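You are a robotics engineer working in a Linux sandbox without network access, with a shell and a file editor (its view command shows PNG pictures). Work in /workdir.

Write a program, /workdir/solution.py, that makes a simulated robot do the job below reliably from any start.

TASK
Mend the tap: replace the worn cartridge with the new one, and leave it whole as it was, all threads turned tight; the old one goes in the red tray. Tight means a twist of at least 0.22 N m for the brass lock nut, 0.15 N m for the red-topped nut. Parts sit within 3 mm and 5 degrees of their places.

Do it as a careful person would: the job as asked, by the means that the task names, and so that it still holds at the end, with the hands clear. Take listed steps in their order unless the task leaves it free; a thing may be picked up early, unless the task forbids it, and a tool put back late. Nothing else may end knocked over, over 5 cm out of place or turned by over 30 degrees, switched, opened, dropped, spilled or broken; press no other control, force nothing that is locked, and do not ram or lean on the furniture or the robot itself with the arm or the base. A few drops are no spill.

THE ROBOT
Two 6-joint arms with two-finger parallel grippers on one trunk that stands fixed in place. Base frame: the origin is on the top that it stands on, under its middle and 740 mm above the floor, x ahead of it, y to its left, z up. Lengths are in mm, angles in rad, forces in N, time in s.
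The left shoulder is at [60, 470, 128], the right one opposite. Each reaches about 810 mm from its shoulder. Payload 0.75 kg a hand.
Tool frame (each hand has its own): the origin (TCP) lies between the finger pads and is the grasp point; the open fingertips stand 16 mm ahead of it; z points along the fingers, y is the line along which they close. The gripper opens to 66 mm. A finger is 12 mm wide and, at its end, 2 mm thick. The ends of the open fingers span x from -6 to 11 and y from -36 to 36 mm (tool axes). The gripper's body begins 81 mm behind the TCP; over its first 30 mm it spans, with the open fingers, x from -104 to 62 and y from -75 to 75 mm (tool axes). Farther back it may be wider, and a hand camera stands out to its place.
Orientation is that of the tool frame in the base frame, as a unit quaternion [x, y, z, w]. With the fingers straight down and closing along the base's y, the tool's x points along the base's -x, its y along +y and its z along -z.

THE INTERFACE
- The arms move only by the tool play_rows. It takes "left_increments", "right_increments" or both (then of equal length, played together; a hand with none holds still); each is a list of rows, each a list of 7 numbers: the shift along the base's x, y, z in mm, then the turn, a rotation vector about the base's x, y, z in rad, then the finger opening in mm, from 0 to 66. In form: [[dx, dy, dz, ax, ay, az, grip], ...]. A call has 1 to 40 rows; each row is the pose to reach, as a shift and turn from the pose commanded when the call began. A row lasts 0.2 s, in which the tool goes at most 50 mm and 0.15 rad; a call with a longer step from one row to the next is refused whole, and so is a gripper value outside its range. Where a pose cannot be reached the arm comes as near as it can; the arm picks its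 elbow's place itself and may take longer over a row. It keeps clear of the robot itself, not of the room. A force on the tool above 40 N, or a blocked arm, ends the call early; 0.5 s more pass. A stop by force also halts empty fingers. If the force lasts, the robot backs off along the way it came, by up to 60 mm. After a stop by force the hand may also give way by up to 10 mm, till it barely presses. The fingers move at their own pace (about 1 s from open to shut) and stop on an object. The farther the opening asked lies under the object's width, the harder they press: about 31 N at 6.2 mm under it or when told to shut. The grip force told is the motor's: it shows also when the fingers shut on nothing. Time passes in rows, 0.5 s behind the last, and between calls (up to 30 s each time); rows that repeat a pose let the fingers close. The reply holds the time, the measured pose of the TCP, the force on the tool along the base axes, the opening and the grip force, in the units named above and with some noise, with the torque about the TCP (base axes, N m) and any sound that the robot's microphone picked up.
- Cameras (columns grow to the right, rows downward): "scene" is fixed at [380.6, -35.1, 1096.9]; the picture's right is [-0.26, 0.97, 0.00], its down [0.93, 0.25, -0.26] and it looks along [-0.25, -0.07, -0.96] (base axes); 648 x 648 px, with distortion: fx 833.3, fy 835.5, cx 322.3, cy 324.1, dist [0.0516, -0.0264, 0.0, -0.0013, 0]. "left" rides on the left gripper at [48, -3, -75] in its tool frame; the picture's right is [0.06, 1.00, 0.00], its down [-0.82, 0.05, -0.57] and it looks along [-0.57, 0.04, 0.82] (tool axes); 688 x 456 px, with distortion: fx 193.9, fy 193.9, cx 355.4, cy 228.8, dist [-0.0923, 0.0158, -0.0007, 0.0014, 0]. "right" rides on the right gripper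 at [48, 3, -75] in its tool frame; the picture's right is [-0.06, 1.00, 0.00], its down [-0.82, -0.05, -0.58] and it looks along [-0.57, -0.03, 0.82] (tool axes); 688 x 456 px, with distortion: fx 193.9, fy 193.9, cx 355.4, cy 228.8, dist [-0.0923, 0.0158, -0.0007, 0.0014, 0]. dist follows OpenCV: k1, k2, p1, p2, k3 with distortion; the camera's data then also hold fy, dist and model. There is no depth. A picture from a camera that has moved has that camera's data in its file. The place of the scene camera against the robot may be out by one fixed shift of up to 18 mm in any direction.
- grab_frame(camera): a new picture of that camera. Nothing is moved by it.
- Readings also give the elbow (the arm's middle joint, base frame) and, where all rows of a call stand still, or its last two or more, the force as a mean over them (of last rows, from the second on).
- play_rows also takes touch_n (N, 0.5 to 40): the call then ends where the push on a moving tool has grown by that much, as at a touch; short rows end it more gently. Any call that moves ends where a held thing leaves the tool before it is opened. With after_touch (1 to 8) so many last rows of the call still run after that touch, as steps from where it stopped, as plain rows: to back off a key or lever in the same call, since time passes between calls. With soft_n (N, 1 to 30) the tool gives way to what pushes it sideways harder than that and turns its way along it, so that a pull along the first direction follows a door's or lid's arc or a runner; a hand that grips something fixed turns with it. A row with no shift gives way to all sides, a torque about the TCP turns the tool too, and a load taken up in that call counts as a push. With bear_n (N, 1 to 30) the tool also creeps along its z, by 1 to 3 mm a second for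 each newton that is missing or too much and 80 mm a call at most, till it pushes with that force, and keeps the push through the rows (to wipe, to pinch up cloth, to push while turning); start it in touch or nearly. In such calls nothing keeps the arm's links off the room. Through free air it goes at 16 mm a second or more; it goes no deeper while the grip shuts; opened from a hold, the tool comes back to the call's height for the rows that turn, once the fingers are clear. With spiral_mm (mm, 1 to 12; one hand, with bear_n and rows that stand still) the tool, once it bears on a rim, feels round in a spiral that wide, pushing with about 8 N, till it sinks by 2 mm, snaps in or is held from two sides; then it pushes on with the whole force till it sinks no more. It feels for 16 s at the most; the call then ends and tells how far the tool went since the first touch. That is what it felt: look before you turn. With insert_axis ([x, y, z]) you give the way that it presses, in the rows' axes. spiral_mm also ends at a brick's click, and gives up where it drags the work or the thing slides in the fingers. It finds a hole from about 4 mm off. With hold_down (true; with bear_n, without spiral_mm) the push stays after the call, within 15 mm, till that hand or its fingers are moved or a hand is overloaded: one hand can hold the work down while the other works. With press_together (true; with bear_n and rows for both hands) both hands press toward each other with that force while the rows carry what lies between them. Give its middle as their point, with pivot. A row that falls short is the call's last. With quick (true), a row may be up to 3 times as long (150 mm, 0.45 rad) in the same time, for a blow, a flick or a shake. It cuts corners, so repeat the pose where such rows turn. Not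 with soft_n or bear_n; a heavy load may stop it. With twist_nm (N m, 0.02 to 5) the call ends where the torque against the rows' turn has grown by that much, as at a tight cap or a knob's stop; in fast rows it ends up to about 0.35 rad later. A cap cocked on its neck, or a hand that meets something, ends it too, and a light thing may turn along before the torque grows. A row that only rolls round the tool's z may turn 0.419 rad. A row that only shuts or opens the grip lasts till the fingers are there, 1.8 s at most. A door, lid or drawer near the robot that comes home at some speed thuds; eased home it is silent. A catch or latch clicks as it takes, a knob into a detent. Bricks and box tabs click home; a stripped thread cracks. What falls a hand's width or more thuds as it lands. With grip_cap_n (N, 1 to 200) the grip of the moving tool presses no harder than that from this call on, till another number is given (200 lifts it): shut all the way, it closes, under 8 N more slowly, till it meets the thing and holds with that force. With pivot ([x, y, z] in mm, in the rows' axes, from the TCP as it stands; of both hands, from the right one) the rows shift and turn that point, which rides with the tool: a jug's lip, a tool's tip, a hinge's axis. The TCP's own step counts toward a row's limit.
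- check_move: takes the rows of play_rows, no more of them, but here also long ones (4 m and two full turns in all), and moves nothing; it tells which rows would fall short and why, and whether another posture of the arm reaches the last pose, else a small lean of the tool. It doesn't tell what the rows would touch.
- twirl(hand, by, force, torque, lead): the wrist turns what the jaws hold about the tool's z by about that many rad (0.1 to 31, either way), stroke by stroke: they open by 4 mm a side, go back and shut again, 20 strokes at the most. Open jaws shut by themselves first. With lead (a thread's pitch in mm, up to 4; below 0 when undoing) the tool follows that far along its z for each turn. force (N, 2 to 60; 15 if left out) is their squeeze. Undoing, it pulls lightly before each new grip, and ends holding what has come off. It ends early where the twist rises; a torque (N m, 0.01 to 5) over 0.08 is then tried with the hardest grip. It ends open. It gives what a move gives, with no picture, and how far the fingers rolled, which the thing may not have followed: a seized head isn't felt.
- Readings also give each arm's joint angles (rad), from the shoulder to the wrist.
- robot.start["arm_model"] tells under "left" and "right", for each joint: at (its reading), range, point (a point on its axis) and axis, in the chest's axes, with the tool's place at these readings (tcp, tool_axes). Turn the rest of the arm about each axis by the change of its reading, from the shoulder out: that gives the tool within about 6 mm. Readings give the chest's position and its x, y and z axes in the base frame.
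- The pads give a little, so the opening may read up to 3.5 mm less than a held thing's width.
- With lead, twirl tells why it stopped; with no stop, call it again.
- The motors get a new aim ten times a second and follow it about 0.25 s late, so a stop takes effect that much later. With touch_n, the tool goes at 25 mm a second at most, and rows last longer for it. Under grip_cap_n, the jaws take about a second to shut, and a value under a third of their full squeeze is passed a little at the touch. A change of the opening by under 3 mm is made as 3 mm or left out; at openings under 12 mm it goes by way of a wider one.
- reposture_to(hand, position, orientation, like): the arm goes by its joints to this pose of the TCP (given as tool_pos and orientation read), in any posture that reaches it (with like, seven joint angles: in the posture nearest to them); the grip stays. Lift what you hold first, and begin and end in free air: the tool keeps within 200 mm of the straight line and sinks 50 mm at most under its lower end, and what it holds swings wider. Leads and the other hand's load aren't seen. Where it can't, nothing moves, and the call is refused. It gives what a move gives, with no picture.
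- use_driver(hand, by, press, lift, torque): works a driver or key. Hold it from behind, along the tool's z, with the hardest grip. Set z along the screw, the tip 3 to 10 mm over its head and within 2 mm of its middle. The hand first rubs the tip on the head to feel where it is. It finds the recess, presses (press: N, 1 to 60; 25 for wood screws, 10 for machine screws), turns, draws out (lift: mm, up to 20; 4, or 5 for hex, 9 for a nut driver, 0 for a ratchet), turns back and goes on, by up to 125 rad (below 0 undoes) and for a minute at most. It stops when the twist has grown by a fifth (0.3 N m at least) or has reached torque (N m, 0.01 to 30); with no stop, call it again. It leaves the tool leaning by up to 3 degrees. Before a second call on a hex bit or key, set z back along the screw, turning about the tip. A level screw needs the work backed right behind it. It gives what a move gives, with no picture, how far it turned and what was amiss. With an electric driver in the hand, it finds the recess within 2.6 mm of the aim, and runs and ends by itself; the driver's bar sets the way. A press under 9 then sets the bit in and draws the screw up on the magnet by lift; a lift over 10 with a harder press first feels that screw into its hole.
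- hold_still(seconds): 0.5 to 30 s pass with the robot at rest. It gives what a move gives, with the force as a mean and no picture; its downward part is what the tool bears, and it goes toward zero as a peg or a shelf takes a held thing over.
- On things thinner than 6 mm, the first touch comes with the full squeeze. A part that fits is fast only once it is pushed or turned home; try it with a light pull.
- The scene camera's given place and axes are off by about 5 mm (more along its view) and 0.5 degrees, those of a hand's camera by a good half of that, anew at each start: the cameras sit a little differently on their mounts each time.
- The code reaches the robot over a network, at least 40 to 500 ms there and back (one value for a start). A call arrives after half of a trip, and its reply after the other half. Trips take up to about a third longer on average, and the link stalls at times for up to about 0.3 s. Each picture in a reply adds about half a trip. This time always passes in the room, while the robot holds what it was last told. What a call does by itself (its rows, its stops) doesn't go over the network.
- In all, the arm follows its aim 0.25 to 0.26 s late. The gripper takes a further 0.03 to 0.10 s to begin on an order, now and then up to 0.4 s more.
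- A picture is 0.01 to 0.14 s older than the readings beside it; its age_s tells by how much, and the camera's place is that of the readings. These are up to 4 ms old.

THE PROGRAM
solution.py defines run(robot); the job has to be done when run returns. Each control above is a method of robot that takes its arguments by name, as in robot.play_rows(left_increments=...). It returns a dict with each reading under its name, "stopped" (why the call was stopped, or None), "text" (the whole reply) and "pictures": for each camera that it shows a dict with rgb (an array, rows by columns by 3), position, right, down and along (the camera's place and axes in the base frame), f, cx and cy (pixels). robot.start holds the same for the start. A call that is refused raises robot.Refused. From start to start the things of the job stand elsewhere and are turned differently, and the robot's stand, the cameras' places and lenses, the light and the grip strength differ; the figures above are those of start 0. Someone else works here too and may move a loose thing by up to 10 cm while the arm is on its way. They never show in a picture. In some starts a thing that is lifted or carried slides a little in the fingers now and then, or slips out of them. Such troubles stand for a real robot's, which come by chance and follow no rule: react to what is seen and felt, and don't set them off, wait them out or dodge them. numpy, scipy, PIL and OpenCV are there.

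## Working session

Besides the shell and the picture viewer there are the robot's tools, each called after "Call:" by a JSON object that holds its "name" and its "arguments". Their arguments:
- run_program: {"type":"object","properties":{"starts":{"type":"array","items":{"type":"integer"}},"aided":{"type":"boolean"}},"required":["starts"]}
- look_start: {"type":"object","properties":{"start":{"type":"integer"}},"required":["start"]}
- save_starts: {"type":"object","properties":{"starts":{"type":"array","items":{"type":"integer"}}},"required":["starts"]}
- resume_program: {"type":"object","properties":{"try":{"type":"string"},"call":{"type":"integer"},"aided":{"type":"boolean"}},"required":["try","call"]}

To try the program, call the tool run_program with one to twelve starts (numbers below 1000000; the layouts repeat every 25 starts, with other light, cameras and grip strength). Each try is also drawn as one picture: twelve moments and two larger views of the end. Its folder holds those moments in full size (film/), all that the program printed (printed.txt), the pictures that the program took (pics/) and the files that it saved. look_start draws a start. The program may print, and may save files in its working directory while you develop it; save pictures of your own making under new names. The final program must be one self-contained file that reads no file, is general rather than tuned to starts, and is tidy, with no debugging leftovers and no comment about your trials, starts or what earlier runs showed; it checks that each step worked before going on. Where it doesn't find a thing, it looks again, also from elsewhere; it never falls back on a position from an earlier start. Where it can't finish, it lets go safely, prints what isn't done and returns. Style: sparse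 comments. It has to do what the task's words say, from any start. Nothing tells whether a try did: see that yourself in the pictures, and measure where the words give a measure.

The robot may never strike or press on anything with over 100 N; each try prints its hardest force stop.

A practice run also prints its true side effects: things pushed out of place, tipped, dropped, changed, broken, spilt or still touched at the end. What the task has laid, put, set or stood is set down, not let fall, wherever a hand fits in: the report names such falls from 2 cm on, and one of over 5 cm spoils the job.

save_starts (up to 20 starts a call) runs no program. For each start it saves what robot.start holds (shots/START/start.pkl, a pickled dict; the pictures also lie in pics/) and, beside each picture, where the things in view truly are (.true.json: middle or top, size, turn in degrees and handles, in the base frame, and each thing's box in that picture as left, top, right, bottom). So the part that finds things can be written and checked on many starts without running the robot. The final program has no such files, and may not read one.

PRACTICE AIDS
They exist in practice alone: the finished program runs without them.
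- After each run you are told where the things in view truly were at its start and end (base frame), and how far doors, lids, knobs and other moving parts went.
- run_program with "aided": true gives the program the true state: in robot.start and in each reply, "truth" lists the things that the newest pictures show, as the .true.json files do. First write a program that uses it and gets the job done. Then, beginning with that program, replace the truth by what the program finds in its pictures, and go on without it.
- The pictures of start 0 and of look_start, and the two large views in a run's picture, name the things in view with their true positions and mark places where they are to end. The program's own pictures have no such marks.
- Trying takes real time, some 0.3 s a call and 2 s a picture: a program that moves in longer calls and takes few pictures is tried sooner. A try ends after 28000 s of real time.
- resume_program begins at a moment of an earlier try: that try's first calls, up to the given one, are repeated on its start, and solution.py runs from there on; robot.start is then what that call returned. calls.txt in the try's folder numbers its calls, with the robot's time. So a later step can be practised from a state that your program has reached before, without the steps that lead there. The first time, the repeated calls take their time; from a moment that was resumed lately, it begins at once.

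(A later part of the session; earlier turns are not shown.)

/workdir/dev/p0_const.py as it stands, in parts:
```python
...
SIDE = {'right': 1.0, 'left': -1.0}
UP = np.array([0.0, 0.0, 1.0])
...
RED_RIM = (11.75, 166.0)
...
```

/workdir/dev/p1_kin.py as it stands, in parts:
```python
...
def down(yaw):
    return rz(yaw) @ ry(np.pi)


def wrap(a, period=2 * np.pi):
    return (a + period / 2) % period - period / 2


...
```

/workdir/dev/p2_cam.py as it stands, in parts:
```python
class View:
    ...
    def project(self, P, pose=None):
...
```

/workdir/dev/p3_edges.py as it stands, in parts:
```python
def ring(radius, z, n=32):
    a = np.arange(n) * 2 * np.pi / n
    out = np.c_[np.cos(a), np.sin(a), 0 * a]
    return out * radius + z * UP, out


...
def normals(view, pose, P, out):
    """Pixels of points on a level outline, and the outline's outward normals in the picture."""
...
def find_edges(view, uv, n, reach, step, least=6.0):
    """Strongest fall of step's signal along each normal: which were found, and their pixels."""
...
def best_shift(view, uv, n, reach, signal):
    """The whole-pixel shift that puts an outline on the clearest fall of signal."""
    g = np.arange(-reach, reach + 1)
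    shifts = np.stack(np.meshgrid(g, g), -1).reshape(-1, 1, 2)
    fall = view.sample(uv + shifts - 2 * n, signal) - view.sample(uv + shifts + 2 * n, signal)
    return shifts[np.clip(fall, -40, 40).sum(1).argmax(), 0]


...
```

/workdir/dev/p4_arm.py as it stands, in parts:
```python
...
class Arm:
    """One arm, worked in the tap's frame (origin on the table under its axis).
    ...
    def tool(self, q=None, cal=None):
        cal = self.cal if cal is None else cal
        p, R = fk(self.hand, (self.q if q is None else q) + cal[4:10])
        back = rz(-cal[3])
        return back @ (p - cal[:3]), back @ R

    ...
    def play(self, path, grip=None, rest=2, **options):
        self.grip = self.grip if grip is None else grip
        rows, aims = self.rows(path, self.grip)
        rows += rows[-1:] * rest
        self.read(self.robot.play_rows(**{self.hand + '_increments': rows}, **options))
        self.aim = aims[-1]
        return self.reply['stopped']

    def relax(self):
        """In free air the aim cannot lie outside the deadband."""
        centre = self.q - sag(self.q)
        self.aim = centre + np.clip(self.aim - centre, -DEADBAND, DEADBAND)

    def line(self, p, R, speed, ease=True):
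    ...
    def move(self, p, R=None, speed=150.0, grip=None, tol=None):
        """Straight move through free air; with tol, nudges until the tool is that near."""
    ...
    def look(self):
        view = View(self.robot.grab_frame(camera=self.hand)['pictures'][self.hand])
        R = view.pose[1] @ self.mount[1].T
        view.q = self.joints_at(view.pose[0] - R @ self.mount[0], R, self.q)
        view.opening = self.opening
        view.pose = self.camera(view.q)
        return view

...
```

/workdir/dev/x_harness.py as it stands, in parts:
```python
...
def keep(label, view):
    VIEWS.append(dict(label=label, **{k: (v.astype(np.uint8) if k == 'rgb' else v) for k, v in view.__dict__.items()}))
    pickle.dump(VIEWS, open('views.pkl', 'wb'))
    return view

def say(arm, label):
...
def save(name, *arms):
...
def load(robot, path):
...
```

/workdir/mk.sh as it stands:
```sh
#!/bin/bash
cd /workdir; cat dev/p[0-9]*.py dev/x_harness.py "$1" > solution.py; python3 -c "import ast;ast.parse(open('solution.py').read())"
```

```bash
cd /workdir; cat dev/p3_edges.py dev/p4_arm.py dev/x_harness.py dev/e1.py
```

```text
def ring(radius, z, n=32):
    a = np.arange(n) * 2 * np.pi / n
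    out = np.c_[np.cos(a), np.sin(a), 0 * a]
    return out * radius + z * UP, out


def plate_outline():
    ends = [([s * PLATE[0], y, PLATE[2]], [s, 0, 0]) for s in (-1, 1) for y in np.arange(-58, 59, 4.0) if abs(y) > 13]
    sides = [([x, s * PLATE[1], PLATE[2]], [0, s, 0]) for s in (-1, 1) for x in np.arange(-44, 45, 3.0) if abs(x) > 16]
    return tuple(np.array(part, float) for part in zip(*(ends + sides)))


def finger_outline(opening):
    """Points and directions of the fingertips' silhouette in the tool frame, and the finger of each."""
    tip, heel = np.array([9.34, opening / 2 - 0.03, 16.56]), np.array([-2.51, opening / 2 + 1.02, 19.49])
    back, face = np.array([0.169, 0.546, -1]), np.array([-0.168, 0, -1])
    one = [(tip + back * t, -back) for t in np.arange(4, 17, 2.0)]
    one += [(tip + (heel - tip) * t, heel - tip) for t in (0.3, 0.45, 0.6, 0.75)]
    one += [(heel + face * t, face) for t in np.arange(4, 25, 2.5)]
    P, T = (np.array(part) for part in zip(*one))
    return np.vstack([P, P * [1, -1, 1]]), np.vstack([T, T * [1, -1, 1]]), np.repeat([1, -1], len(P))


def normals(view, pose, P, out):
    """Pixels of points on a level outline, and the outline's outward normals in the picture."""
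    uv = view.project(P, pose)
    t = view.project(P + 0.2 * np.cross(UP, out), pose) - uv
    n = np.c_[t[:, 1], -t[:, 0]]
    n /= np.linalg.norm(n, axis=1)[:, None] + 1e-9
    return uv, n * np.sign((n * (view.project(P + 0.2 * out, pose) - uv)).sum(1))[:, None]


def blueness(c):
    return (c[..., 2] - c[..., 0]) / (c[..., 2] + c[..., 0] + 1)


def plate_step(c, inner, outer):
    ok = (blueness(outer) > blueness(inner) + 0.07) & (abs(blueness(inner)) < 0.14) & (inner[..., 0] > outer[..., 0] + 20)
    return c[..., 0], ok & (outer[..., 2] > 0.35 * inner[..., 2])


def red_step(c, inner, outer):
    return c[..., 0] - c[..., 1], (inner[..., 0] > 1.8 * inner[..., 1]) & (outer[..., 0] < 1.6 * outer[..., 1] + 20)


def finger_step(c, inner, outer):
    return -c.mean(-1), (outer.min(-1) > inner.max(-1) + 20) & (np.ptp(inner, axis=-1) < 25)


def find_edges(view, uv, n, reach, step, least=6.0):
    """Strongest fall of step's signal along each normal: which were found, and their pixels."""
    s = np.arange(-reach - 3, reach + 3.01, 0.25)
    c = view.sample(uv[:, None] + n[:, None] * s[:, None])
    signal, ok = step(c, np.roll(c, 10, 1), np.roll(c, -10, 1))
    g = -4 * ndi.gaussian_filter1d(signal, 3, axis=1, order=1)
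    peak = ok & (g >= np.roll(g, 1, 1)) & (g > np.roll(g, -1, 1)) & (abs(s) <= reach) & (g > least)
    k, r = np.clip(np.argmax(np.where(peak, g, -1), 1), 1, len(s) - 2), np.arange(len(uv))
    shift = s[k] + 0.125 * (g[r, k - 1] - g[r, k + 1]) / np.minimum(g[r, k - 1] - 2 * g[r, k] + g[r, k + 1], -1e-6)
    return peak[r, k] & view.inside(uv, 6), uv + n * np.clip(shift, -reach - 1, reach + 1)[:, None]


def best_shift(view, uv, n, reach, signal):
    """The whole-pixel shift that puts an outline on the clearest fall of signal."""
    g = np.arange(-reach, reach + 1)
    shifts = np.stack(np.meshgrid(g, g), -1).reshape(-1, 1, 2)
    fall = view.sample(uv + shifts - 2 * n, signal) - view.sample(uv + shifts + 2 * n, signal)
    return shifts[np.clip(fall, -40, 40).sum(1).argmax(), 0]


def red_mask(rgb):
    c = rgb.astype(np.float32)
    return (c[..., 0] > 1.75 * c[..., 1]) & (c[..., 0] > 1.6 * c[..., 2]) & (c[..., 0] > 60) & (c[..., 1] < 1.6 * c[..., 2] + 10)


def blobs(mask, least, most):
    """Filled patches of a mask, as arrays of pixels."""
    labels, count = ndi.label(ndi.binary_fill_holes(ndi.binary_closing(mask)))
    sizes = np.bincount(labels.ravel())
    return [np.argwhere(labels == k)[:, ::-1].astype(float) for k in range(1, count + 1) if least <= sizes[k] <= most]


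def sag(q):
    """How far gravity pulls the joints past their command."""
    forearm = np.sin(q[1] + q[2])
    return np.array([0, 0.009 * forearm + 0.012 * np.sin(q[1] + 0.2), 0.011 * forearm, 0, 0, 0])


class Arm:
    """One arm, worked in the tap's frame (origin on the table under its axis).

    cal holds the tap's place and turn, the joints' reading errors and the camera's mounting error.
    """

    SPREAD = np.r_[30, 30, 8, 0.1, 0.005, [0.035] * 5, 3, 3, 3, [0.005] * 3]

    def __init__(self, robot, hand, tap):
        self.robot, self.hand = robot, hand
        self.prior = np.r_[tap[0], tap[1], 0, tap[2], np.zeros(12)]
        self.cal = self.prior.copy()
        self.sightings = []
        self.q = np.array(robot.start[hand + '_joint angles'])[[0, 1, 3, 4, 5, 6]]
        self.read(robot.start)
        self.aim = self.q - sag(self.q)
        self.grip = 66.0
        s = SIDE[hand]
        self.mount = np.array([47.6, 2.9 * s, -75.1]), Rot.from_matrix(
            [[-0.06 * s, -0.8168, -0.5738], [0.9982, -0.0493 * s, -0.0343 * s], [0, -0.5749, 0.8182]]).as_matrix()

    def joints_at(self, p, R, guess):
        q = ik(self.hand, p, R, guess[5])
        return guess if q is None or abs(q - guess).max() > 0.1 else q

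    def read(self, reply):
        h = self.hand
        told = np.array(reply[h + '_joint angles'])[[0, 1, 3, 4, 5, 6]]
        self.q = self.joints_at(np.array(reply[h + '_tool_pos']), Rot.from_quat(reply[h + '_orientation']).as_matrix(), told)
        self.opening = reply[h + '_opening']
        self.force = np.array(reply.get(h + '_mean force', reply[h + '_ft_force']))
        self.reply = reply

    def tool(self, q=None, cal=None):
        cal = self.cal if cal is None else cal
        p, R = fk(self.hand, (self.q if q is None else q) + cal[4:10])
        back = rz(-cal[3])
        return back @ (p - cal[:3]), back @ R

    def eye(self, cal=None):
        cal = self.cal if cal is None else cal
        return self.mount[0] + cal[10:13], rotm(cal[13:]) @ self.mount[1]

    def camera(self, q, cal=None):
        (p, R), (e, E) = self.tool(q, cal), self.eye(cal)
        return p + R @ e, R @ E

    def from_base(self, p):
        return (np.asarray(p, float) - self.cal[:3]) @ rz(self.cal[3])

    def solve(self, p, R, roll=None):
        turn = rz(self.cal[3])
        q = ik(self.hand, turn @ p + self.cal[:3], turn @ R, self.q[5] if roll is None else roll)
        return None if q is None else q - self.cal[4:10]

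    def rows(self, path, grip):
        """Rows that take the joints along path, each led by its deadband so that it arrives."""
        p0, R0 = fk(self.hand, self.aim)
        lead = np.clip(self.aim + sag(self.q) - self.q, -DEADBAND, DEADBAND)
        last, rows, aims = self.q.copy(), [], []
        for q in path:
            moves = abs(q - last) > 4e-4
            lead = np.where(moves, np.sign(q - last) * DEADBAND, lead)
            last = np.where(moves, q, last)
            aims.append(q - sag(q) + lead)
            p, R = fk(self.hand, aims[-1])
            rows.append([float(v) for v in (*(p - p0), *rotv(R @ R0.T), grip)])
        return rows, aims

    def play(self, path, grip=None, rest=2, **options):
        self.grip = self.grip if grip is None else grip
        rows, aims = self.rows(path, self.grip)
        rows += rows[-1:] * rest
        self.read(self.robot.play_rows(**{self.hand + '_increments': rows}, **options))
        self.aim = aims[-1]
        return self.reply['stopped']

    def relax(self):
        """In free air the aim cannot lie outside the deadband."""
        centre = self.q - sag(self.q)
        self.aim = centre + np.clip(self.aim - centre, -DEADBAND, DEADBAND)

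    def line(self, p, R, speed, ease=True):
        p0, R0 = self.tool()
        turn = rotv(R @ R0.T)
        n = max(np.linalg.norm(p - p0) / (0.2 * speed), np.linalg.norm(turn) / 0.13) * (1.6 if ease else 1)
        n = int(np.clip(np.ceil(n), 1, 200))
        path, roll = [], self.q[5]
        for t in np.arange(1, n + 1) / n:
            t = t * t * (3 - 2 * t) if ease else t
            q = self.solve(p0 + (p - p0) * t, rotm(turn * t) @ R0, roll)
            if q is None:
                raise Trouble('a pose is out of reach of the %s arm' % self.hand)
            path.append(q)
            roll = q[5]
        return path

    def move(self, p, R=None, speed=150.0, grip=None, tol=None):
        """Straight move through free air; with tol, nudges until the tool is that near."""
        p, R = np.asarray(p, float), self.tool()[1] if R is None else R
        path = self.line(p, R, speed)
        for k in range(0, len(path), 36):
            if self.play(path[k:k + 36], grip):
                self.relax()
                raise Trouble('the %s arm was stopped: %s' % (self.hand, self.reply['stopped']))
            self.relax()
        if tol:
            self.settle(p, R, tol)

    def settle(self, p, R, tol):
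        goal = self.solve(p, R)
        for _ in range(8):
            now, Rn = self.tool()
            if np.linalg.norm((now - p) * [1, 1, 0.7]) < tol and np.linalg.norm(rotv(Rn @ R.T)) < 0.012 * tol:
                break
            self.play([self.q + (goal - self.q) * 0.5, goal], rest=1)
            self.relax()

    def look(self):
        view = View(self.robot.grab_frame(camera=self.hand)['pictures'][self.hand])
        R = view.pose[1] @ self.mount[1].T
        view.q = self.joints_at(view.pose[0] - R @ self.mount[0], R, self.q)
        view.opening = self.opening
        view.pose = self.camera(view.q)
        return view

    def misfit(self, cal):
        out = [(cal - self.prior) / self.SPREAD]
        for view, of_fingers, P, uv, n in self.sightings:
            pose = self.eye(cal) if of_fingers else self.camera(view.q, cal)
            out.append(((view.project(P, pose) - uv) * n).sum(1) / (0.6 if of_fingers else 0.4))
        return np.concatenate(out)

    def refit(self):
        self.cal = least_squares(self.misfit, self.cal, loss='soft_l1', x_scale=self.SPREAD, max_nfev=15).x

    def sight_fingers(self, view):
        P, T, finger = finger_outline(view.opening)
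        uv = view.project(P, self.eye())
        t = view.project(P + 0.05 * T, self.eye()) - uv
        n = np.c_[-t[:, 1], t[:, 0]] * finger[:, None]
        n /= np.linalg.norm(n, axis=1)[:, None]
        dark = -view.rgb.mean(2)
        for s in (1, -1):
            uv[finger == s] += best_shift(view, uv[finger == s], n[finger == s], 22, dark)
        found, uv = find_edges(view, uv, n, 3, finger_step)
        self.sightings.append((view, True, P[found], uv[found], n[found]))

    def sight_tap(self, view, with_nut):
        """Adds the plate's outline (and the red nut's rim) in a picture to the calibration."""
        outlines = [(plate_outline(), plate_step, view.rgb[..., 0])]
        if with_nut:
            outlines.append((ring(*RED_RIM), red_step, view.rgb[..., 0] - view.rgb[..., 1]))
        known = len(self.sightings)
        fresh = not any(not s[1] for s in self.sightings)
        for search, reach in ((60, 8), (8, 5), (0, 3), (0, 2)) if fresh else ((8, 4), (0, 2)):
            del self.sightings[known:]
            for (P, out), step, signal in outlines:
                uv, n = normals(view, self.camera(view.q), P, out)
                if search:
                    uv += best_shift(view, uv, n, search, signal)
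                found, uv = find_edges(view, uv, n, reach, step)
                self.sightings.append((view, False, P[found], uv[found], n[found]))
            self.refit()
        view.pose = self.camera(view.q)
        return [int((abs(((view.project(P) - uv) * n).sum(1)) < 0.7).sum()) for _, _, P, uv, n in self.sightings[known:]]


import pickle, os, time
np.set_printoptions(precision=2, suppress=True, linewidth=200)
VIEWS = []

class Counted:
    def __init__(self, robot, n=0):
        self._r, self.n, self.start, self.Refused = robot, n, robot.start, robot.Refused
    def __getattr__(self, name):
        f = getattr(self._r, name)
        def call(*a, **k):
            self.n += 1
            return f(*a, **k)
        return call

def keep(label, view):
    VIEWS.append(dict(label=label, **{k: (v.astype(np.uint8) if k == 'rgb' else v) for k, v in view.__dict__.items()}))
    pickle.dump(VIEWS, open('views.pkl', 'wb'))
    return view

def say(arm, label):
    p, R = arm.tool()
    r, h = arm.reply, arm.hand
    print('#%d t=%.1f %-14s p=%s tilt=%s yaw=%.1f open=%.1f gf=%.1f F=%s M=%s dev=%s %s' % (
        arm.robot.n, r['t'], label, p, np.degrees(R[:2, 2]), np.degrees(np.arctan2(-R[1, 0], -R[0, 0])), arm.opening, r[h + '_grip_force'], arm.force,
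        r[h + '_ft_torque'], np.round((arm.aim + sag(arm.q) - arm.q) * 1e3), r['stopped'] or ''))
    extra = [l for l in r['text'].split('\n') if not l.startswith(('left_', 'right_', 'chest', 't:')) and 'joints allow' not in l]
    if extra: print('      ', extra)

def save(name, *arms):
    st = []
    for a in arms:
        d = dict(a.__dict__); d.pop('robot'); d['reply'] = {k: v for k, v in d['reply'].items() if k != 'pictures'}
        d['sightings'] = [({k: v for k, v in s[0].__dict__.items() if k != 'rgb'},) + s[1:] for s in d['sightings']]
        st.append(d)
    pickle.dump((arms[0].robot.n, st), open(name + '.pkl', 'wb'))
    print('SAVED', name, 'at call', arms[0].robot.n)

def mkview(d):
    v = View.__new__(View); v.__dict__.update(d)
    if 'rgb' in d: v.rgb = v.rgb.astype(np.float32)
    return v

def load(robot, path):
    n, st = pickle.load(open(path, 'rb'))
    robot = Counted(robot, n)
    out = []
    for d in st:
        a = Arm.__new__(Arm); a.__dict__.update(d); a.robot = robot
        a.sightings = [(mkview(s[0]),) + s[1:] for s in a.sightings]
        out.append(a)
    return out

def run(robot):
    print(os.getcwd(), os.path.exists('/workdir/dev/e1.py'))
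    robot = Counted(robot)
    T = [t for t in robot.start['truth'] if t['name'] == 'cross handle'][0]['centre']
    arm = Arm(robot, 'right', (T[0], T[1], 0))
    for k, (p, yaw) in enumerate([((20, -20, 260), 0), ((0, 0, 230), 1.3), ((0, 0, 215), -0.8), ((0, 0, 200), 0.3)]):
        arm.move(p, down(yaw)); say(arm, 'view')
        v = arm.look(); arm.sight_fingers(v)
        if k == 0: arm.refit()
        print(arm.sight_tap(v, True)); keep('cal', v)
    print(arm.cal[:3], np.degrees(arm.cal[3:10]), arm.cal[10:13], np.degrees(arm.cal[13:]))
    for p in [(0, 0, 195), (1, 0, 195), (0, 1, 195), (-3, -3, 200), (0, 0, 190)]:
        arm.move(p, down(0), grip=40); say(arm, 'move')
        arm.settle(np.array(p), down(0), 0.4); say(arm, 'settled')
    save('s0', arm)
    arm.move((0, 0, 171), down(0), speed=30, tol=0.4); say(arm, 'at nut')
    keep('at nut', arm.look())
    arm.play([arm.q], grip=0, rest=5); say(arm, 'closed')
    keep('closed', arm.look())
    save('s1', arm)
    arm.read(robot.twirl(hand='right', by=-3.0, force=30, lead=-1.5)); say(arm, 'twirl')
    keep('twirl', arm.look())
    arm.read(robot.twirl(hand='right', by=-6.28, force=30, lead=-1.5)); say(arm, 'twirl')
    keep('twirl', arm.look())
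    save('s2', arm)
```

```bash
cd /workdir; cat tmp/lib.py tmp/show.py; cat shots/0/pics/*scene*.true.json; cat runs/006_start0/printed.txt | cut -c1-400 | head -80
```

```text
import pickle,sys,json,glob,os
from PIL import Image, ImageDraw
for _f in sorted(glob.glob('/workdir/dev/p[0-9]*.py')): exec(open(_f).read())
np.set_printoptions(precision=2,suppress=True,linewidth=200)
def start(s):
    d=pickle.load(open(f'/workdir/shots/{s}/start.pkl','rb'))
    t={th['name']:th for th in json.load(open(f'/workdir/shots/{s}/pics/000_scene.true.json'))['things']}
    return d,t
def u8(a): return np.clip(a,0,255).astype(np.uint8)
def ortho(v,c,z,half,res=0.25,pose=None):
    g=np.arange(-half,half,res)
    X,Y=np.meshgrid(g,g,indexing='ij')
    P=np.stack([X+c[0],Y+c[1],0*X+z],-1)
    uv=v.project(P,pose).astype(np.float32)
    return u8(cv2.remap(v.rgb,uv[...,0],uv[...,1],cv2.INTER_CUBIC))
def tile(ims,cols,out,labels=None):
    ims=[Image.fromarray(u8(np.ascontiguousarray(i))) if isinstance(i,np.ndarray) else i for i in ims]
    w=max(i.width for i in ims);h=max(i.height for i in ims)
    M=Image.new('RGB',(w*cols,h*((len(ims)+cols-1)//cols)))
    for i,im in enumerate(ims):
        M.paste(im,((i%cols)*w,(i//cols)*h))
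        if labels: ImageDraw.Draw(M).text(((i%cols)*w+3,(i//cols)*h+3),str(labels[i]),fill=(255,0,255),font_size=16)
    M.save(out)
def zoom(v,box,sc,pts=(),lines=()):
    x0,y0,x1,y1=[int(b) for b in box]
    im=Image.fromarray(u8(v.rgb if hasattr(v,'rgb') else v)).crop((x0,y0,x1,y1)).resize((int((x1-x0)*sc),int((y1-y0)*sc)),Image.BICUBIC)
    d=ImageDraw.Draw(im)
    for uv,col in pts:
        for u,w in np.reshape(uv,(-1,2)):
            x,y=(u-x0+.5)*sc,(w-y0+.5)*sc
            d.ellipse((x-1.2,y-1.2,x+1.2,y+1.2),fill=col)
    for uv,col in lines:
        d.line([((u-x0+.5)*sc,(w-y0+.5)*sc) for u,w in uv],fill=col)
    return im
def side(v,c,z0,z1,half,res=0.2,pose=None,grid=10):
    p=(pose or v.pose)[0]
    n=np.array([c[0]-p[0],c[1]-p[1],0.]);n/=np.linalg.norm(n);t=np.array([n[1],-n[0],0])
    Z,A=np.meshgrid(np.arange(z1,z0,-res),np.arange(-half,half,res),indexing='ij')
    P=np.array([c[0],c[1],0.])+A[...,None]*t+Z[...,None]*UP
    uv=v.project(P,pose).astype(np.float32)
    im=Image.fromarray(u8(cv2.remap(v.rgb,uv[...,0],uv[...,1],cv2.INTER_CUBIC))); dr=ImageDraw.Draw(im)
    for z in range(int(np.ceil(z0/grid))*grid,z1+1,grid):
        dr.text((0,(z1-z)/res-5),str(z),fill=(255,0,0))
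        for a in range(-half//grid*grid,half+1,grid):
            x,y=(a+half)/res,(z1-z)/res
            dr.rectangle((x-1,y-1,x,y),fill=(255,0,0) if a else (0,255,0))
    return im
class Fake:
    def __init__(s,start): s.start=start
def replay_view(arm,pic,reply):
    arm.read(reply); arm.robot.grab_frame=lambda camera:{'pictures':{camera:pic}}
    return arm.look()
exec(open('/workdir/dev/x_harness.py').read())
def views(run): return [mkview(d) for d in pickle.load(open(f'/workdir/runs/{run}/views.pkl','rb'))]
exec(open('/workdir/tmp/lib.py').read())
# show.py run cols scale box [indices or label prefixes]
run,cols,sc,box=sys.argv[1],int(sys.argv[2]),float(sys.argv[3]),eval(sys.argv[4])
V=views(run);sel=sys.argv[5:]
idx=[i for i,v in enumerate(V) if not sel or str(i) in sel or any(v.label.startswith(s) for s in sel if not s.isdigit())]
tile([zoom(V[i],box,sc) for i in idx],cols,'/workdir/tmp/a.png',[f'{i} {V[i].label}' for i in idx])
{"time_s": 0.0, "things": [{"name": "new cartridge", "centre": [116.0, -299.0, 44.0], "size": [32.0, 32.0, 88.0], "yaw": 72.0, "tilt": 0, "foot_top_z": [0.0, 88.0], "box": [164, 289, 191, 322]}, {"name": "cross handle", "centre": [115.0, -50.0, 138.0], "size": [59.0, 59.0, 28.0], "yaw": 90.0, "tilt": 0, "foot_top_z": [124.0, 152.0], "box": [338, 306, 387, 355]}, {"name": "gold dome cover", "centre": [115.0, -50.0, 99.0], "size": [57.0, 57.0, 40.0], "yaw": 90.0, "tilt": 0, "foot_top_z": [79.0, 119.0], "box": [337, 314, 384, 365]}, {"name": "red-topped nut", "top": [-135.0, -50.0, 0.0], "size": [1280.0, 880.0], "yaw": 90.0, "box": [353, 314, 375, 338]}, {"name": "scrap tray", "top": [112.0, 124.0, 4.0], "size": [134.0, 134.0], "yaw": 96.0}]}/workdir/runs/006_start0 True
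#1 t=4.6 view           p=[ 20.3 -19.4 258.7] tilt=[-0.11 -0.34] yaw=-0.1 open=66.1 gf=0.0 F=[ -1.14 -11.19  -6.92] M=[0.12, 0.08, 0.15] dev=[ 6.  4. -4. -1. -2.  5.] 
[81, 32]
#3 t=9.2 view           p=[ -0.95   1.19 228.25] tilt=[ 0.18 -0.3 ] yaw=74.8 open=66.1 gf=0.2 F=[1.22 2.99 4.11] M=[-0.07, 0.09, -0.07] dev=[ 1.  3.  8.  1. -2. -4.] 
[72, 32]
#5 t=15.7 view           p=[  0.51  -0.87 212.48] tilt=[-0.05 -0.27] yaw=-45.7 open=66.1 gf=0.0 F=[ 0.25  2.98 -0.71] M=[0.12, -0.03, 0.11] dev=[ -4. -10.  -0.  -1.   2.   6.] 
[64, 27]
#7 t=19.7 view           p=[ -0.83   0.72 196.25] tilt=[-0.19 -0.02] yaw=16.9 open=66.1 gf=0.1 F=[0.47 1.52 2.72] M=[0.04, -0.08, -0.12] dev=[ 5.  7. -0. -1.  2. -6.] 
[61, 31]
[107.37 -49.43   0.5 ] [-0.75 -0.   -1.05  0.43  2.13  0.09 -0.11] [-1.61 -0.81 -2.13] [-0.17 -0.18  0.08]
#9 t=21.7 move           p=[ -1.25  -1.08 193.52] tilt=[-0.22 -0.4 ] yaw=0.5 open=40.0 gf=0.1 F=[ 1.99 10.95  3.59] M=[-0.15, -0.08, 0.14] dev=[  4. -10.   5.  -1.  -2.   6.] 
#17 t=31.2 settled        p=[ -0.06  -1.16 195.32] tilt=[-0.22 -0.28] yaw=0.1 open=40.0 gf=0.0 F=[ -0.7 -12.1  -4.4] M=[0.12, -0.1, 0.05] dev=[ 6. 10. -7. -1. -2.  6.] 
#18 t=32.4 move           p=[  1.03  -0.45 195.8 ] tilt=[ 0.   -0.05] yaw=0.1 open=40.0 gf=0.0 F=[-1.49 -9.24 -2.92] M=[-0.08, 0.15, 0.06] dev=[-5. 10. -6. -1. -2.  6.] 
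#26 t=42.0 settled        p=[ -0.07   0.14 194.72] tilt=[-0.11  0.06] yaw=0.1 open=40.0 gf=0.1 F=[ 0.3 -8.9 -3. ] M=[0.12, 0.05, 0.13] dev=[ 4. 10. -8. -1.  2.  6.] 
#27 t=43.1 move           p=[ -1.16   0.59 194.39] tilt=[ 0.23 -0.53] yaw=0.1 open=40.0 gf=0.1 F=[ -0.41 -11.56  -4.41] M=[0.09, 0.01, 0.1] dev=[ 1.  6. -4.  1. -2.  2.] 
#35 t=52.6 settled        p=[ -0.27   0.81 195.29] tilt=[ 0.23 -0.17] yaw=0.3 open=40.0 gf=0.1 F=[ -1.4 -10.   -3.1] M=[0.0, 0.08, 0.11] dev=[-6.  9. -6.  1. -2.  6.] 
#36 t=53.8 move           p=[ -3.14  -2.31 199.99] tilt=[-0.23 -0.19] yaw=-0.1 open=40.0 gf=0.0 F=[1.9  9.93 1.51] M=[0.0, -0.08, 0.12] dev=[  6. -10.   8.  -1.  -2.   5.] 
#44 t=63.3 settled        p=[ -3.02  -3.39 199.18] tilt=[-0.34  0.05] yaw=0.4 open=40.0 gf=0.1 F=[-2.5 -7.7 -3.2] M=[0.13, -0.04, -0.1] dev=[-3. 10. -8. -1.  2.  5.] 
#45 t=64.5 move           p=[  0.73   0.7  191.63] tilt=[-0.11 -0.06] yaw=-0.1 open=40.0 gf=0.0 F=[-0.5   1.56  3.92] M=[-0.11, 0.08, 0.12] dev=[-3.  7.  8. -1. -2.  6.] 
#53 t=73.9 settled        p=[  0.54  -0.38 189.83] tilt=[-0.22 -0.05] yaw=-0.1 open=40.0 gf=0.2 F=[0.1 9.3 1.5] M=[0.09, 0.05, -0.13] dev=[ -2. -10.   7.  -1.   1.  -4.] 
SAVED s0 at call 53
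#62 t=85.5 at nut         p=[ -0.29   0.45 171.5 ] tilt=[0.13 0.17] yaw=0.0 open=40.0 gf=0.0 F=[ 0.6  7.1 -1.1] M=[0.09, 0.08, 0.1] dev=[-6. -9.  8.  1.  2.  4.] 
#64 t=87.8 closed         p=[ -0.29  -0.26 172.39] tilt=[0.13 0.17] yaw=0.0 open=23.8 gf=31.4 F=[0.8  9.41 0.06] M=[-0.34, -0.1, 0.1] dev=[-5. -6.  7.  1. -0.  5.] 
SAVED s1 at call 65
#66 t=135.6 twirl          p=[  0.23  -0.21 173.49] tilt=[0.79 0.73] yaw=-100.1 open=23.8 gf=30.8 F=[1.  3.7 1.2] M=[-0.02, 0.45, -0.11] dev=[  -9.    1.    0.   12.   10. 4535.] the arm has no room for the strokes
       ['fingers rolled: -2.88', 'strokes: 6', 'stopped: the arm has no room for the strokes']
#68 t=190.8 twirl          p=[ -0.23   0.76 166.68] tilt=[1.9  0.32] yaw=-99.0 open=33.6 gf=31.2 F=[ 0.7 -1.5  4. ] M=[0.02, 0.19, 0.02] dev=[ -20.   -9.   -9.   32.   23. 4540.] the arm has no room for the strokes
       ['fingers rolled: -0.052', 'strokes: 3', 'stopped: the arm has no room for the strokes']
SAVED s2 at call 69
```

View /workdir/start0/pics/000_scene.png

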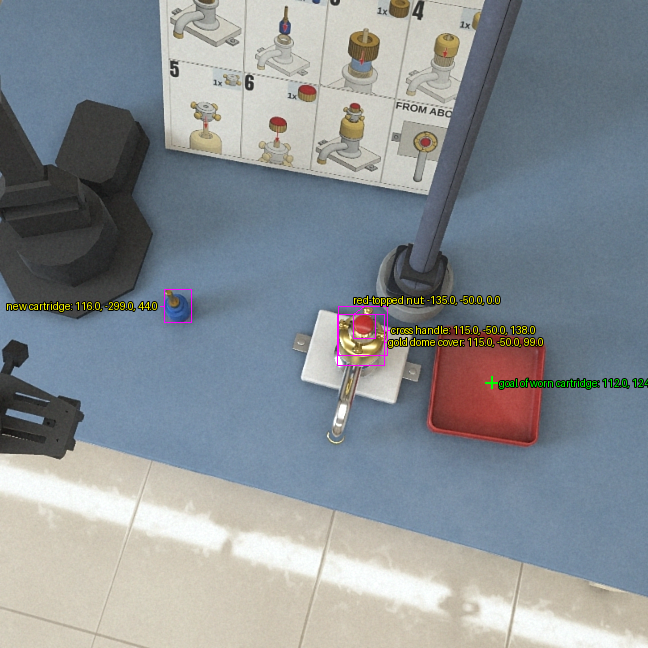

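```bash
cd /workdir; python3 tmp/show.py 006_start0 2 1.0 0,0,688,456; ls runs/006_start0 runs/006_start0/film
```

```text
runs/006_start0:
calls.txt
film
film.png
pics
printed.txt
s0.pkl
s1.pkl
s2.pkl
solution.py
views.pkl

runs/006_start0/film:
00_0s.png
01_16s.png
02_22s.png
03_34s.png
04_40s.png
05_51s.png
06_57s.png
07_69s.png
08_76s.png
09_88s.png
10_136s.png
11_191s.png
```

View /workdir/tmp/a.png

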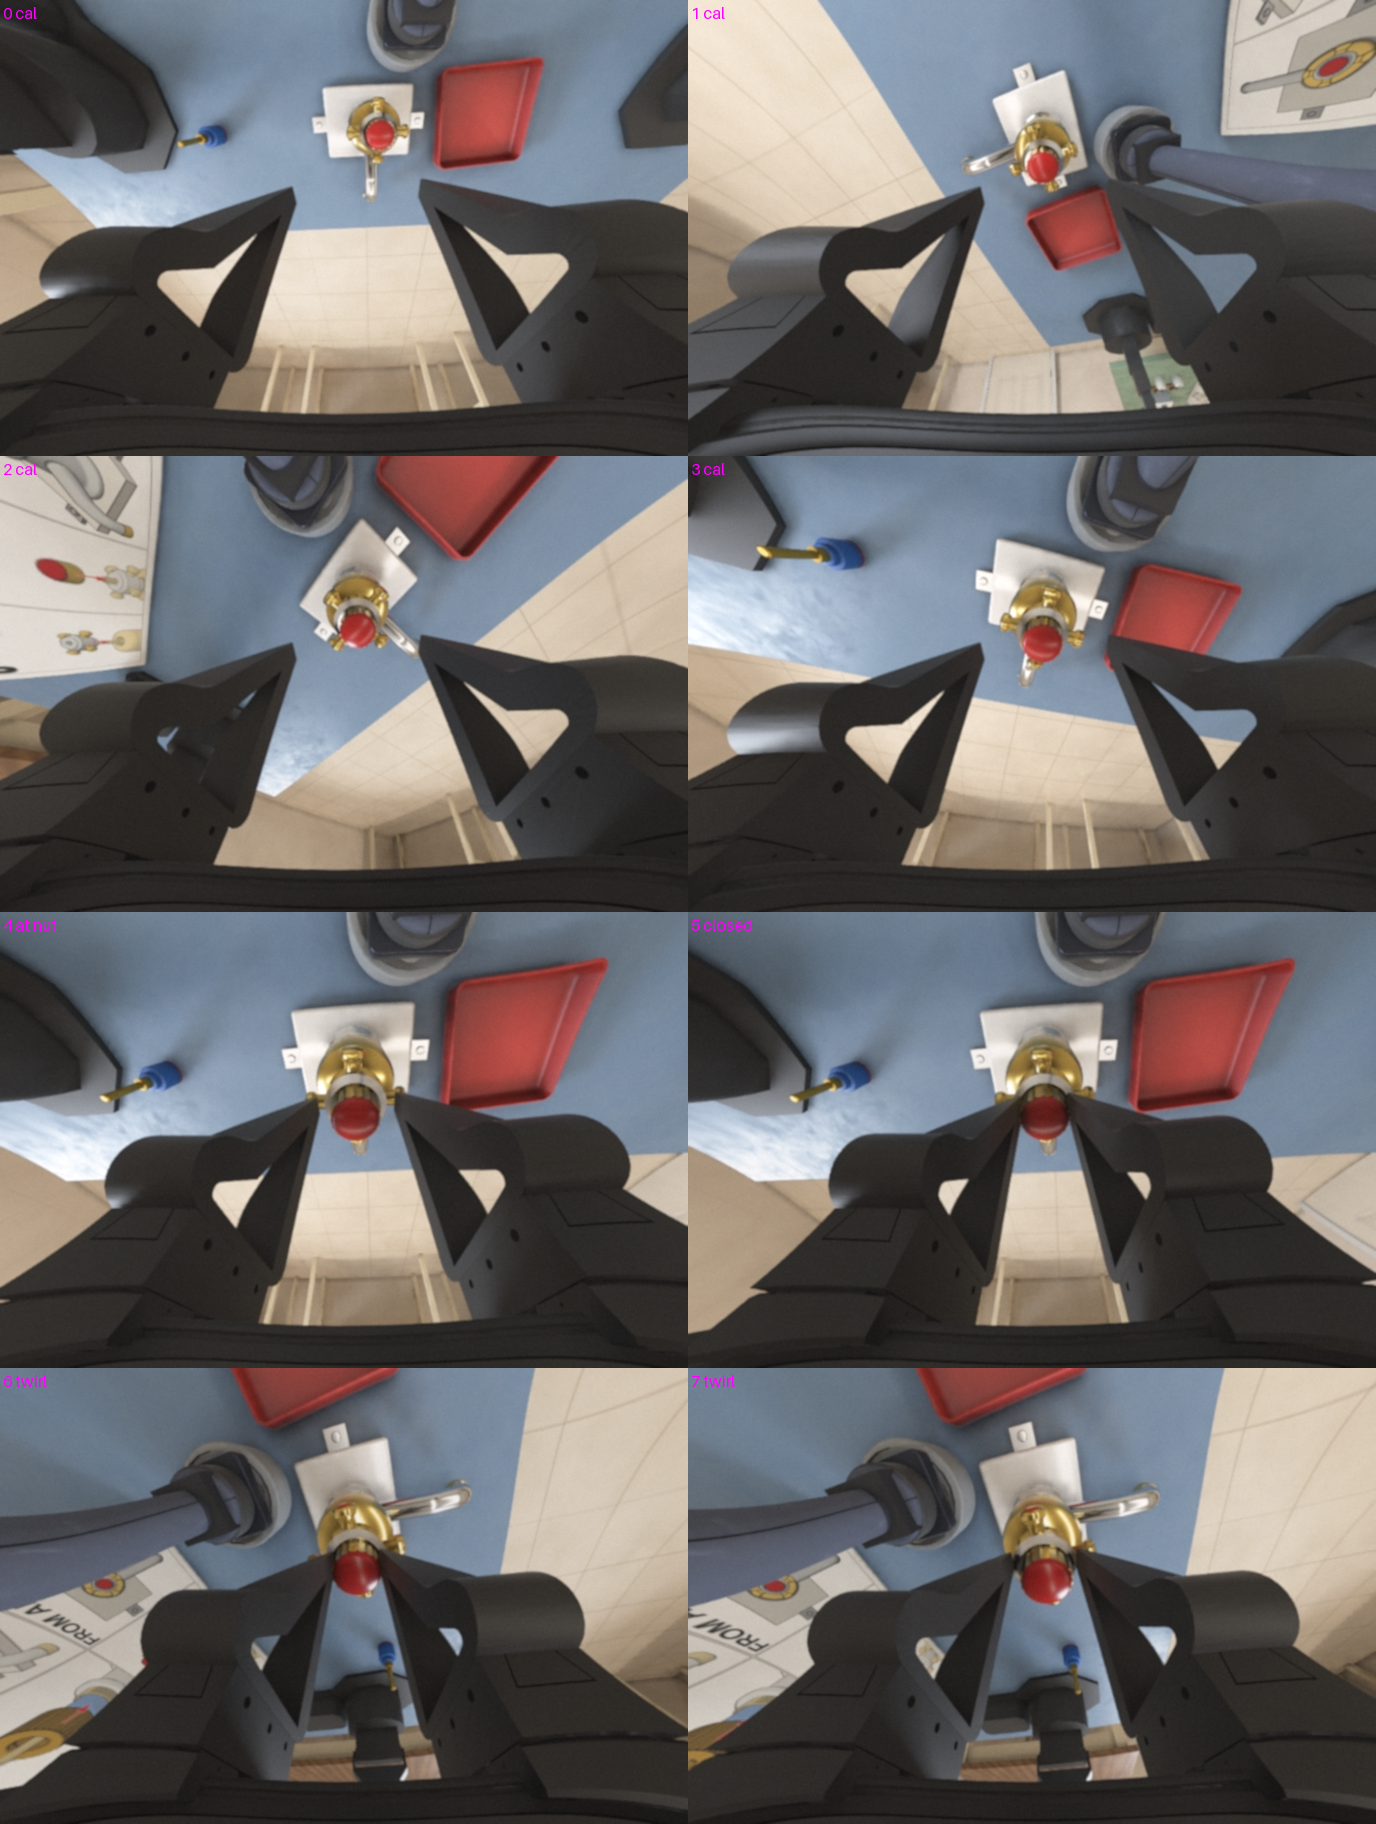

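```bash
cd /workdir; cat dev/e2.py; ls runs/007_start0; head -c 1500 runs/007_start0/calls.txt; head -c 3000 runs/007_start0/printed.txt; cat tmp/an7.py | head -50
```

```text
def run(robot):
    arm, = load(robot, '/workdir/runs/006_start0/s0.pkl')
    arm.move((0, 0, 205), down(0))
    base = arm.aim.copy(); q0 = arm.q.copy(); log = []
    amp = np.array([12, 18, 18, 6, 6, 12]) * 1e-3
    for k in list(range(1, 9)) + list(range(7, -9, -1)) + list(range(-7, 9)) + [8, 8, 8] + [-8, -8, 4, 4, -4, 8, 0]:
        p0, R0 = fk('right', arm.aim); arm.aim = base + amp * k / 8; p, R = fk('right', arm.aim)
        row = [float(v) for v in (*(p - p0), *rotv(R @ R0.T), 40)]
        arm.read(arm.robot.play_rows(right_increments=[row, row]))
        told = np.array(arm.reply['right_joint angles'])[[0, 1, 3, 4, 5, 6]]
        print(k, 'q', np.round((arm.q - q0) * 1e3, 1), 'aim-q', np.round((arm.aim - arm.q) * 1e3, 1), 'told', np.round((told - q0) * 1e3), arm.tool()[0], arm.force, arm.reply['t'])
calls.txt
film
film.png
printed.txt
solution.py
1 4.6 s play_rows
2 4.7 s grab_frame
3 9.2 s play_rows
4 9.3 s grab_frame
5 15.7 s play_rows
6 15.7 s grab_frame
7 19.7 s play_rows
8 19.8 s grab_frame
9 21.7 s play_rows
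10 22.9 s play_rows
11 24.1 s play_rows
12 25.3 s play_rows
13 26.5 s play_rows
14 27.6 s play_rows
15 28.8 s play_rows
16 30.0 s play_rows
17 31.2 s play_rows
18 32.4 s play_rows
19 33.5 s play_rows
20 34.7 s play_rows
21 35.9 s play_rows
22 37.1 s play_rows
23 38.2 s play_rows
24 39.6 s play_rows
25 40.8 s play_rows
26 42.0 s play_rows
27 43.1 s play_rows
28 44.3 s play_rows
29 45.5 s play_rows
30 46.7 s play_rows
31 47.9 s play_rows
32 49.0 s play_rows
33 50.2 s play_rows
34 51.4 s play_rows
35 52.6 s play_rows
36 53.8 s play_rows
37 54.9 s play_rows
38 56.1 s play_rows
39 57.3 s play_rows
40 58.5 s play_rows
41 59.7 s play_rows
42 60.8 s play_rows
43 62.0 s play_rows
44 63.3 s play_rows
45 64.5 s play_rows
46 65.6 s play_rows
47 66.8 s play_rows
48 68.0 s play_rows
49 69.2 s play_rows
50 70.4 s play_rows
51 71.5 s play_rows
52 72.7 s play_rows
53 73.9 s play_rows
54 75.1 s play_rows
55 76.1 s play_rows
56 77.0 s play_rows
57 78.0 s play_rows
58 79.0 s play_rows
59 80.0 s play_rows
60 81.0 s play_rows
61 82.0 s play_rows
62 82.9 s play_rows
63 83.9 s play_rows
64 84.9 s play_rows
65 85.9 s play_rows
66 86.8 s play_rows
67 87.8 s play_rows
68 88.8 s play_rows
69 89.8 s play_rows
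70 90.8 s play_rows
71 91.8 s play_rows
72 92.8 s play_rows
73 93.8 s play_rows
74 94.8 s play_rows
75 95.8 s play_rows
76 96.8 s1 q [-0.4 -2.1  0.7  0.6 -4.5 -0.3] aim-q [  7.4 -19.7 -17.4   1.3   5.7   7.8] told [ 0. -2. -0.  2. -4. -0.] [  1.71  -0.23 204.57] [ 1.1  4.4 -1.5] 76.1
2 q [ 0.3 -2.6  0.1  0.   2.5  0.2] aim-q [  8.2 -16.9 -14.6   2.7  -0.6   8.8] told [ 0. -2. -0.  2.  3. -0.] [  1.43  -1.54 204.95] [ 0.9 -0.9 -1.9] 77.0
3 q [ 2.9 -2.  -1.5  0.5 -0.4  2.9] aim-q [  7.1 -15.3 -10.8   3.    3.    7.6] told [ 2. -2. -2.  2. -1.  2.] [  0.32  -0.48 205.16] [1.1 2.6 0.5] 78.0
4 q [ 7.1 -3.4  1.1  0.9 -5.4  7.1] aim-q [  4.4 -11.7 -11.1   3.3   8.8   4.9] told [ 7. -2. -0.  2. -4.  7.] [ -1.47   0.07 204.97] [2.4 8.  3.7] 79.0
5 q [ 6.9 -2.7  0.   4.5 -0.6  6.8] aim-q [  6.1 -10.1  -7.8   0.5   4.8   6.7] told [ 7. -2. -0.  5.  1.  7.] [ -2.17  -0.54 204.99] [0.6 0.2 0.5] 80.0
6 q [11.2 -0.8  0.2  1.6  7.2 11. ] aim-q [ 3.3 -9.8 -5.7  4.1 -2.3  4. ] told [11. -1. -0.  2.  8. 11.] [ -3.54  -1.88 204.16] [ 0.8 -8.  -1.7] 81.0
7 q [10.8 -0.4  1.1  5.5  6.2 10.6] aim-q [ 5.2 -8.  -4.4  0.9 -0.5  5.9] told [11.  1. -2.  5.  8. 11.] [ -4.14  -1.78 203.69] [ 0.4 -6.6 -0.8] 82.0
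8 q [12.1  2.7 -0.8  5.2  9.2 11.9] aim-q [ 5.4 -8.8 -0.2  2.  -2.7  6.1] told [11.  3. -2.  7. 10. 13.] [ -4.64  -1.69 202.99] [ 0.9 -5.5 -1.4] 82.9
7 q [12.8  3.  -0.2  5.  10.3 12.6] aim-q [  3.2 -11.3  -3.1   1.4  -4.6   3.9] told [13.  5. -2.  7. 12. 13.] [ -4.93  -1.99 202.69] [-0.1 -8.3 -2.4] 83.9
6 q [12.9  3.3 -0.7  5.2  8.5 12.7] aim-q [  1.6 -13.9  -4.8   0.5  -3.5   2.3] told [13.  5. -2.  7. 10. 13.] [ -4.94  -1.49 202.7 ] [ 0.2  0.  -0.2] 84.9
5 q [13.1  3.6 -1.8  4.8 13.2 12.8] aim-q [ -0.1 -16.5  -6.    0.1  -9.    0.7] told [13.  5. -2.  7. 13. 13.] [ -5.03  -2.2  202.89] [-0.5 -9.5 -4.9] 85.9
4 q [12.7  3.7 -2.6  3.4  7.8 12.5] aim-q [ -1.2 -18.8  -7.4   0.8  -4.3  -0.5] told [13.  5. -3.  4.  8. 13.] [ -4.44  -0.99 203.09] [-0.4  0.2 -1. ] 86.8
3 q [12.6  3.  -2.2  1.6  5.9 12.5] aim-q [ -2.6 -20.3 -10.    1.8  -3.2  -2. ] told [13.  3. -3.  2.  6. 13.] [ -4.05  -0.79 203.28] [ 0.6  1.7 -2.3] 87.8
2 q [11.9  2.9 -7.9  1.6 11.6 11.6] aim-q [ -3.4 -22.5  -6.6   1.1  -9.6  -2.6] told [13.  3. -9.  2. 12. 11.] [ -3.75  -0.79 204.98] [-1.4 -4.5 -5.3] 88.8
1 q [11.   2.4 -7.8  0.3  3.8 10.8] aim-q [ -4.  -24.2  -9.    1.6  -2.7  -3.3] told [11.  3. -9.  2.  5. 11.] [ -2.97   0.62 205.18] [-0.4  6.  -1.8] 89.8
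0 q [10.2  0.3 -9.2  0.9  1.3  9.9] aim-q [ -4.7 -24.4  -9.8   0.3  -0.9  -3.9] told [11.  1. -9.  2.  3. 11.] [ -2.68   1.22 206.49] [-0.7  6.4 -1.2] 90.8
-1 q [ 10.4  -2.7 -11.5   0.9   6.7  10. ] aim-q [ -6.4 -23.6  -9.7  -0.5  -7.   -5.5] told [  9.  -2. -12.   2.   6.  11.] [ -2.87   0.39 208.47] [-2.5 -3.5 -5.4] 91.8
-2 q [ 10.2  -2.7 -12.6   1.1   5.7   9.8] aim-q [ -7.7 -25.9 -10.9  -1.4  -6.8  -6.8] told [  9.  -2. -12.   2.   6.  11.] [ -2.78   0.79 208.78] [-0.6  2.2 -3. ] 92.8
-3 q [ 10.2  -3.4 -15.   -6.5   4.1   9.7] aim-q [ -9.2 -27.5 -10.7   5.4  -5.9  -8.2] told [  9.  -2. -17.  -3.   6.   9.] [ -1.19   1.4  209.82] [-0.6 -0.5 -5.2] 93.8
-4 q [  6.9  -6.1 -23.6 exec(open('tmp/lib.py').read())
for run in ['005_start0','005_start19','005_start3']:
    log=pickle.load(open(f'runs/{run}/log.pkl','rb'))
    gos=[e for e in log if e['kind']=='go'][1:];h=gos[0]['h'];E=[]
    for e in gos:
        r=e['r'];qr=np.array(r[h+'_joint angles'])[[0,1,3,4,5,6]]
        p,R,ax,pt=chain(h,qr);Rm=Rot.from_quat(r[h+'_orientation']).as_matrix()
        E.append(np.r_[r[h+'_tool_pos']-p,1000*rotv(Rm@R.T),r[h+'_elbow']-pt[2]])
    print(np.mean(E,0),np.std(E,0))
```

```bash
cd /workdir; cat >> dev/x_harness.py <<'EOF'

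LOG = []
_play = Arm.play
def _logged(self, path, grip=None, rest=2, **o):
    r = _play(self, path, grip, rest, **o)
    LOG.append(dict(n=self.robot.n, hand=self.hand, q=self.q.copy(), aim=self.aim.copy(), F=self.force.copy(), M=np.array(self.reply[self.hand + '_ft_torque']), stopped=r, opening=self.opening, opts=o, t=self.reply['t']))
    pickle.dump(LOG, open('log.pkl', 'wb'))
    return r
Arm.play = _logged

def truth(view_or_reply, *names):
    for t in view_or_reply.get('truth', []):
        if not names or any(n in t['name'] for n in names): print('      TRUTH', {k: v for k, v in t.items() if k != 'box'})
EOF
cat > dev/e3.py <<'EOF'

def roll(arm, yaw, grip=None, rate=0.3, **o):
    p, R = arm.tool()
    by = wrap(yaw - np.arctan2(-R[1, 0], -R[0, 0]) - 0, 4 * np.pi)
    n = int(np.ceil(abs(by) / rate))
    step = np.r_[0, 0, 0, 0, 0, -SIDE[arm.hand] * by]
    return arm.play([arm.q + step * (k + 1) / n for k in range(n)], grip, **o)

def nutpos(arm, v):
    x = np.array([0, 0, 166.0])
    P0, out = ring(RED_RIM[0], 0)
    for search, reach in ((12, 4), (0, 2)):
        uv, n = normals(v, v.pose, P0 + x, out)
        if search: uv += best_shift(v, uv, n, search, v.rgb[..., 0] - v.rgb[..., 1])
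        ok, uv = find_edges(v, uv, n, reach, red_step)
        x = least_squares(lambda x: ((v.project(P0[ok] + x) - uv[ok]) * n[ok]).sum(1), x, loss='soft_l1', f_scale=0.4).x
    return x, ok.sum()

def run(robot):
    arm, = load(robot, '/workdir/runs/006_start0/s1.pkl')
    for k in range(8):
        z = arm.tool()[0][2]
        roll(arm, 1.5); say(arm, 'turned')
        p, R = arm.tool()
        arm.play(arm.line(p + 5 * UP, R, 20)); say(arm, 'pulled')
        if arm.tool()[0][2] > p[2] + 3.5:
            keep('free', arm.look()); break
        arm.play(arm.line(p, R, 20)); say(arm, 'back')
        arm.play([arm.q], grip=36); say(arm, 'open')
        arm.relax()
        roll(arm, -0.9); say(arm, 'rolled')
        v = keep('open', arm.look()); x = nutpos(arm, v); print(x)
        arm.move((0, 0, x[0][2] + 5.5), down(-0.9), tol=0.8); say(arm, 'centred')
        arm.play([arm.q], grip=0); say(arm, 'closed')
    save('s3', arm)
EOF
./mk.sh dev/e3.py
```

```text
(no output)
```

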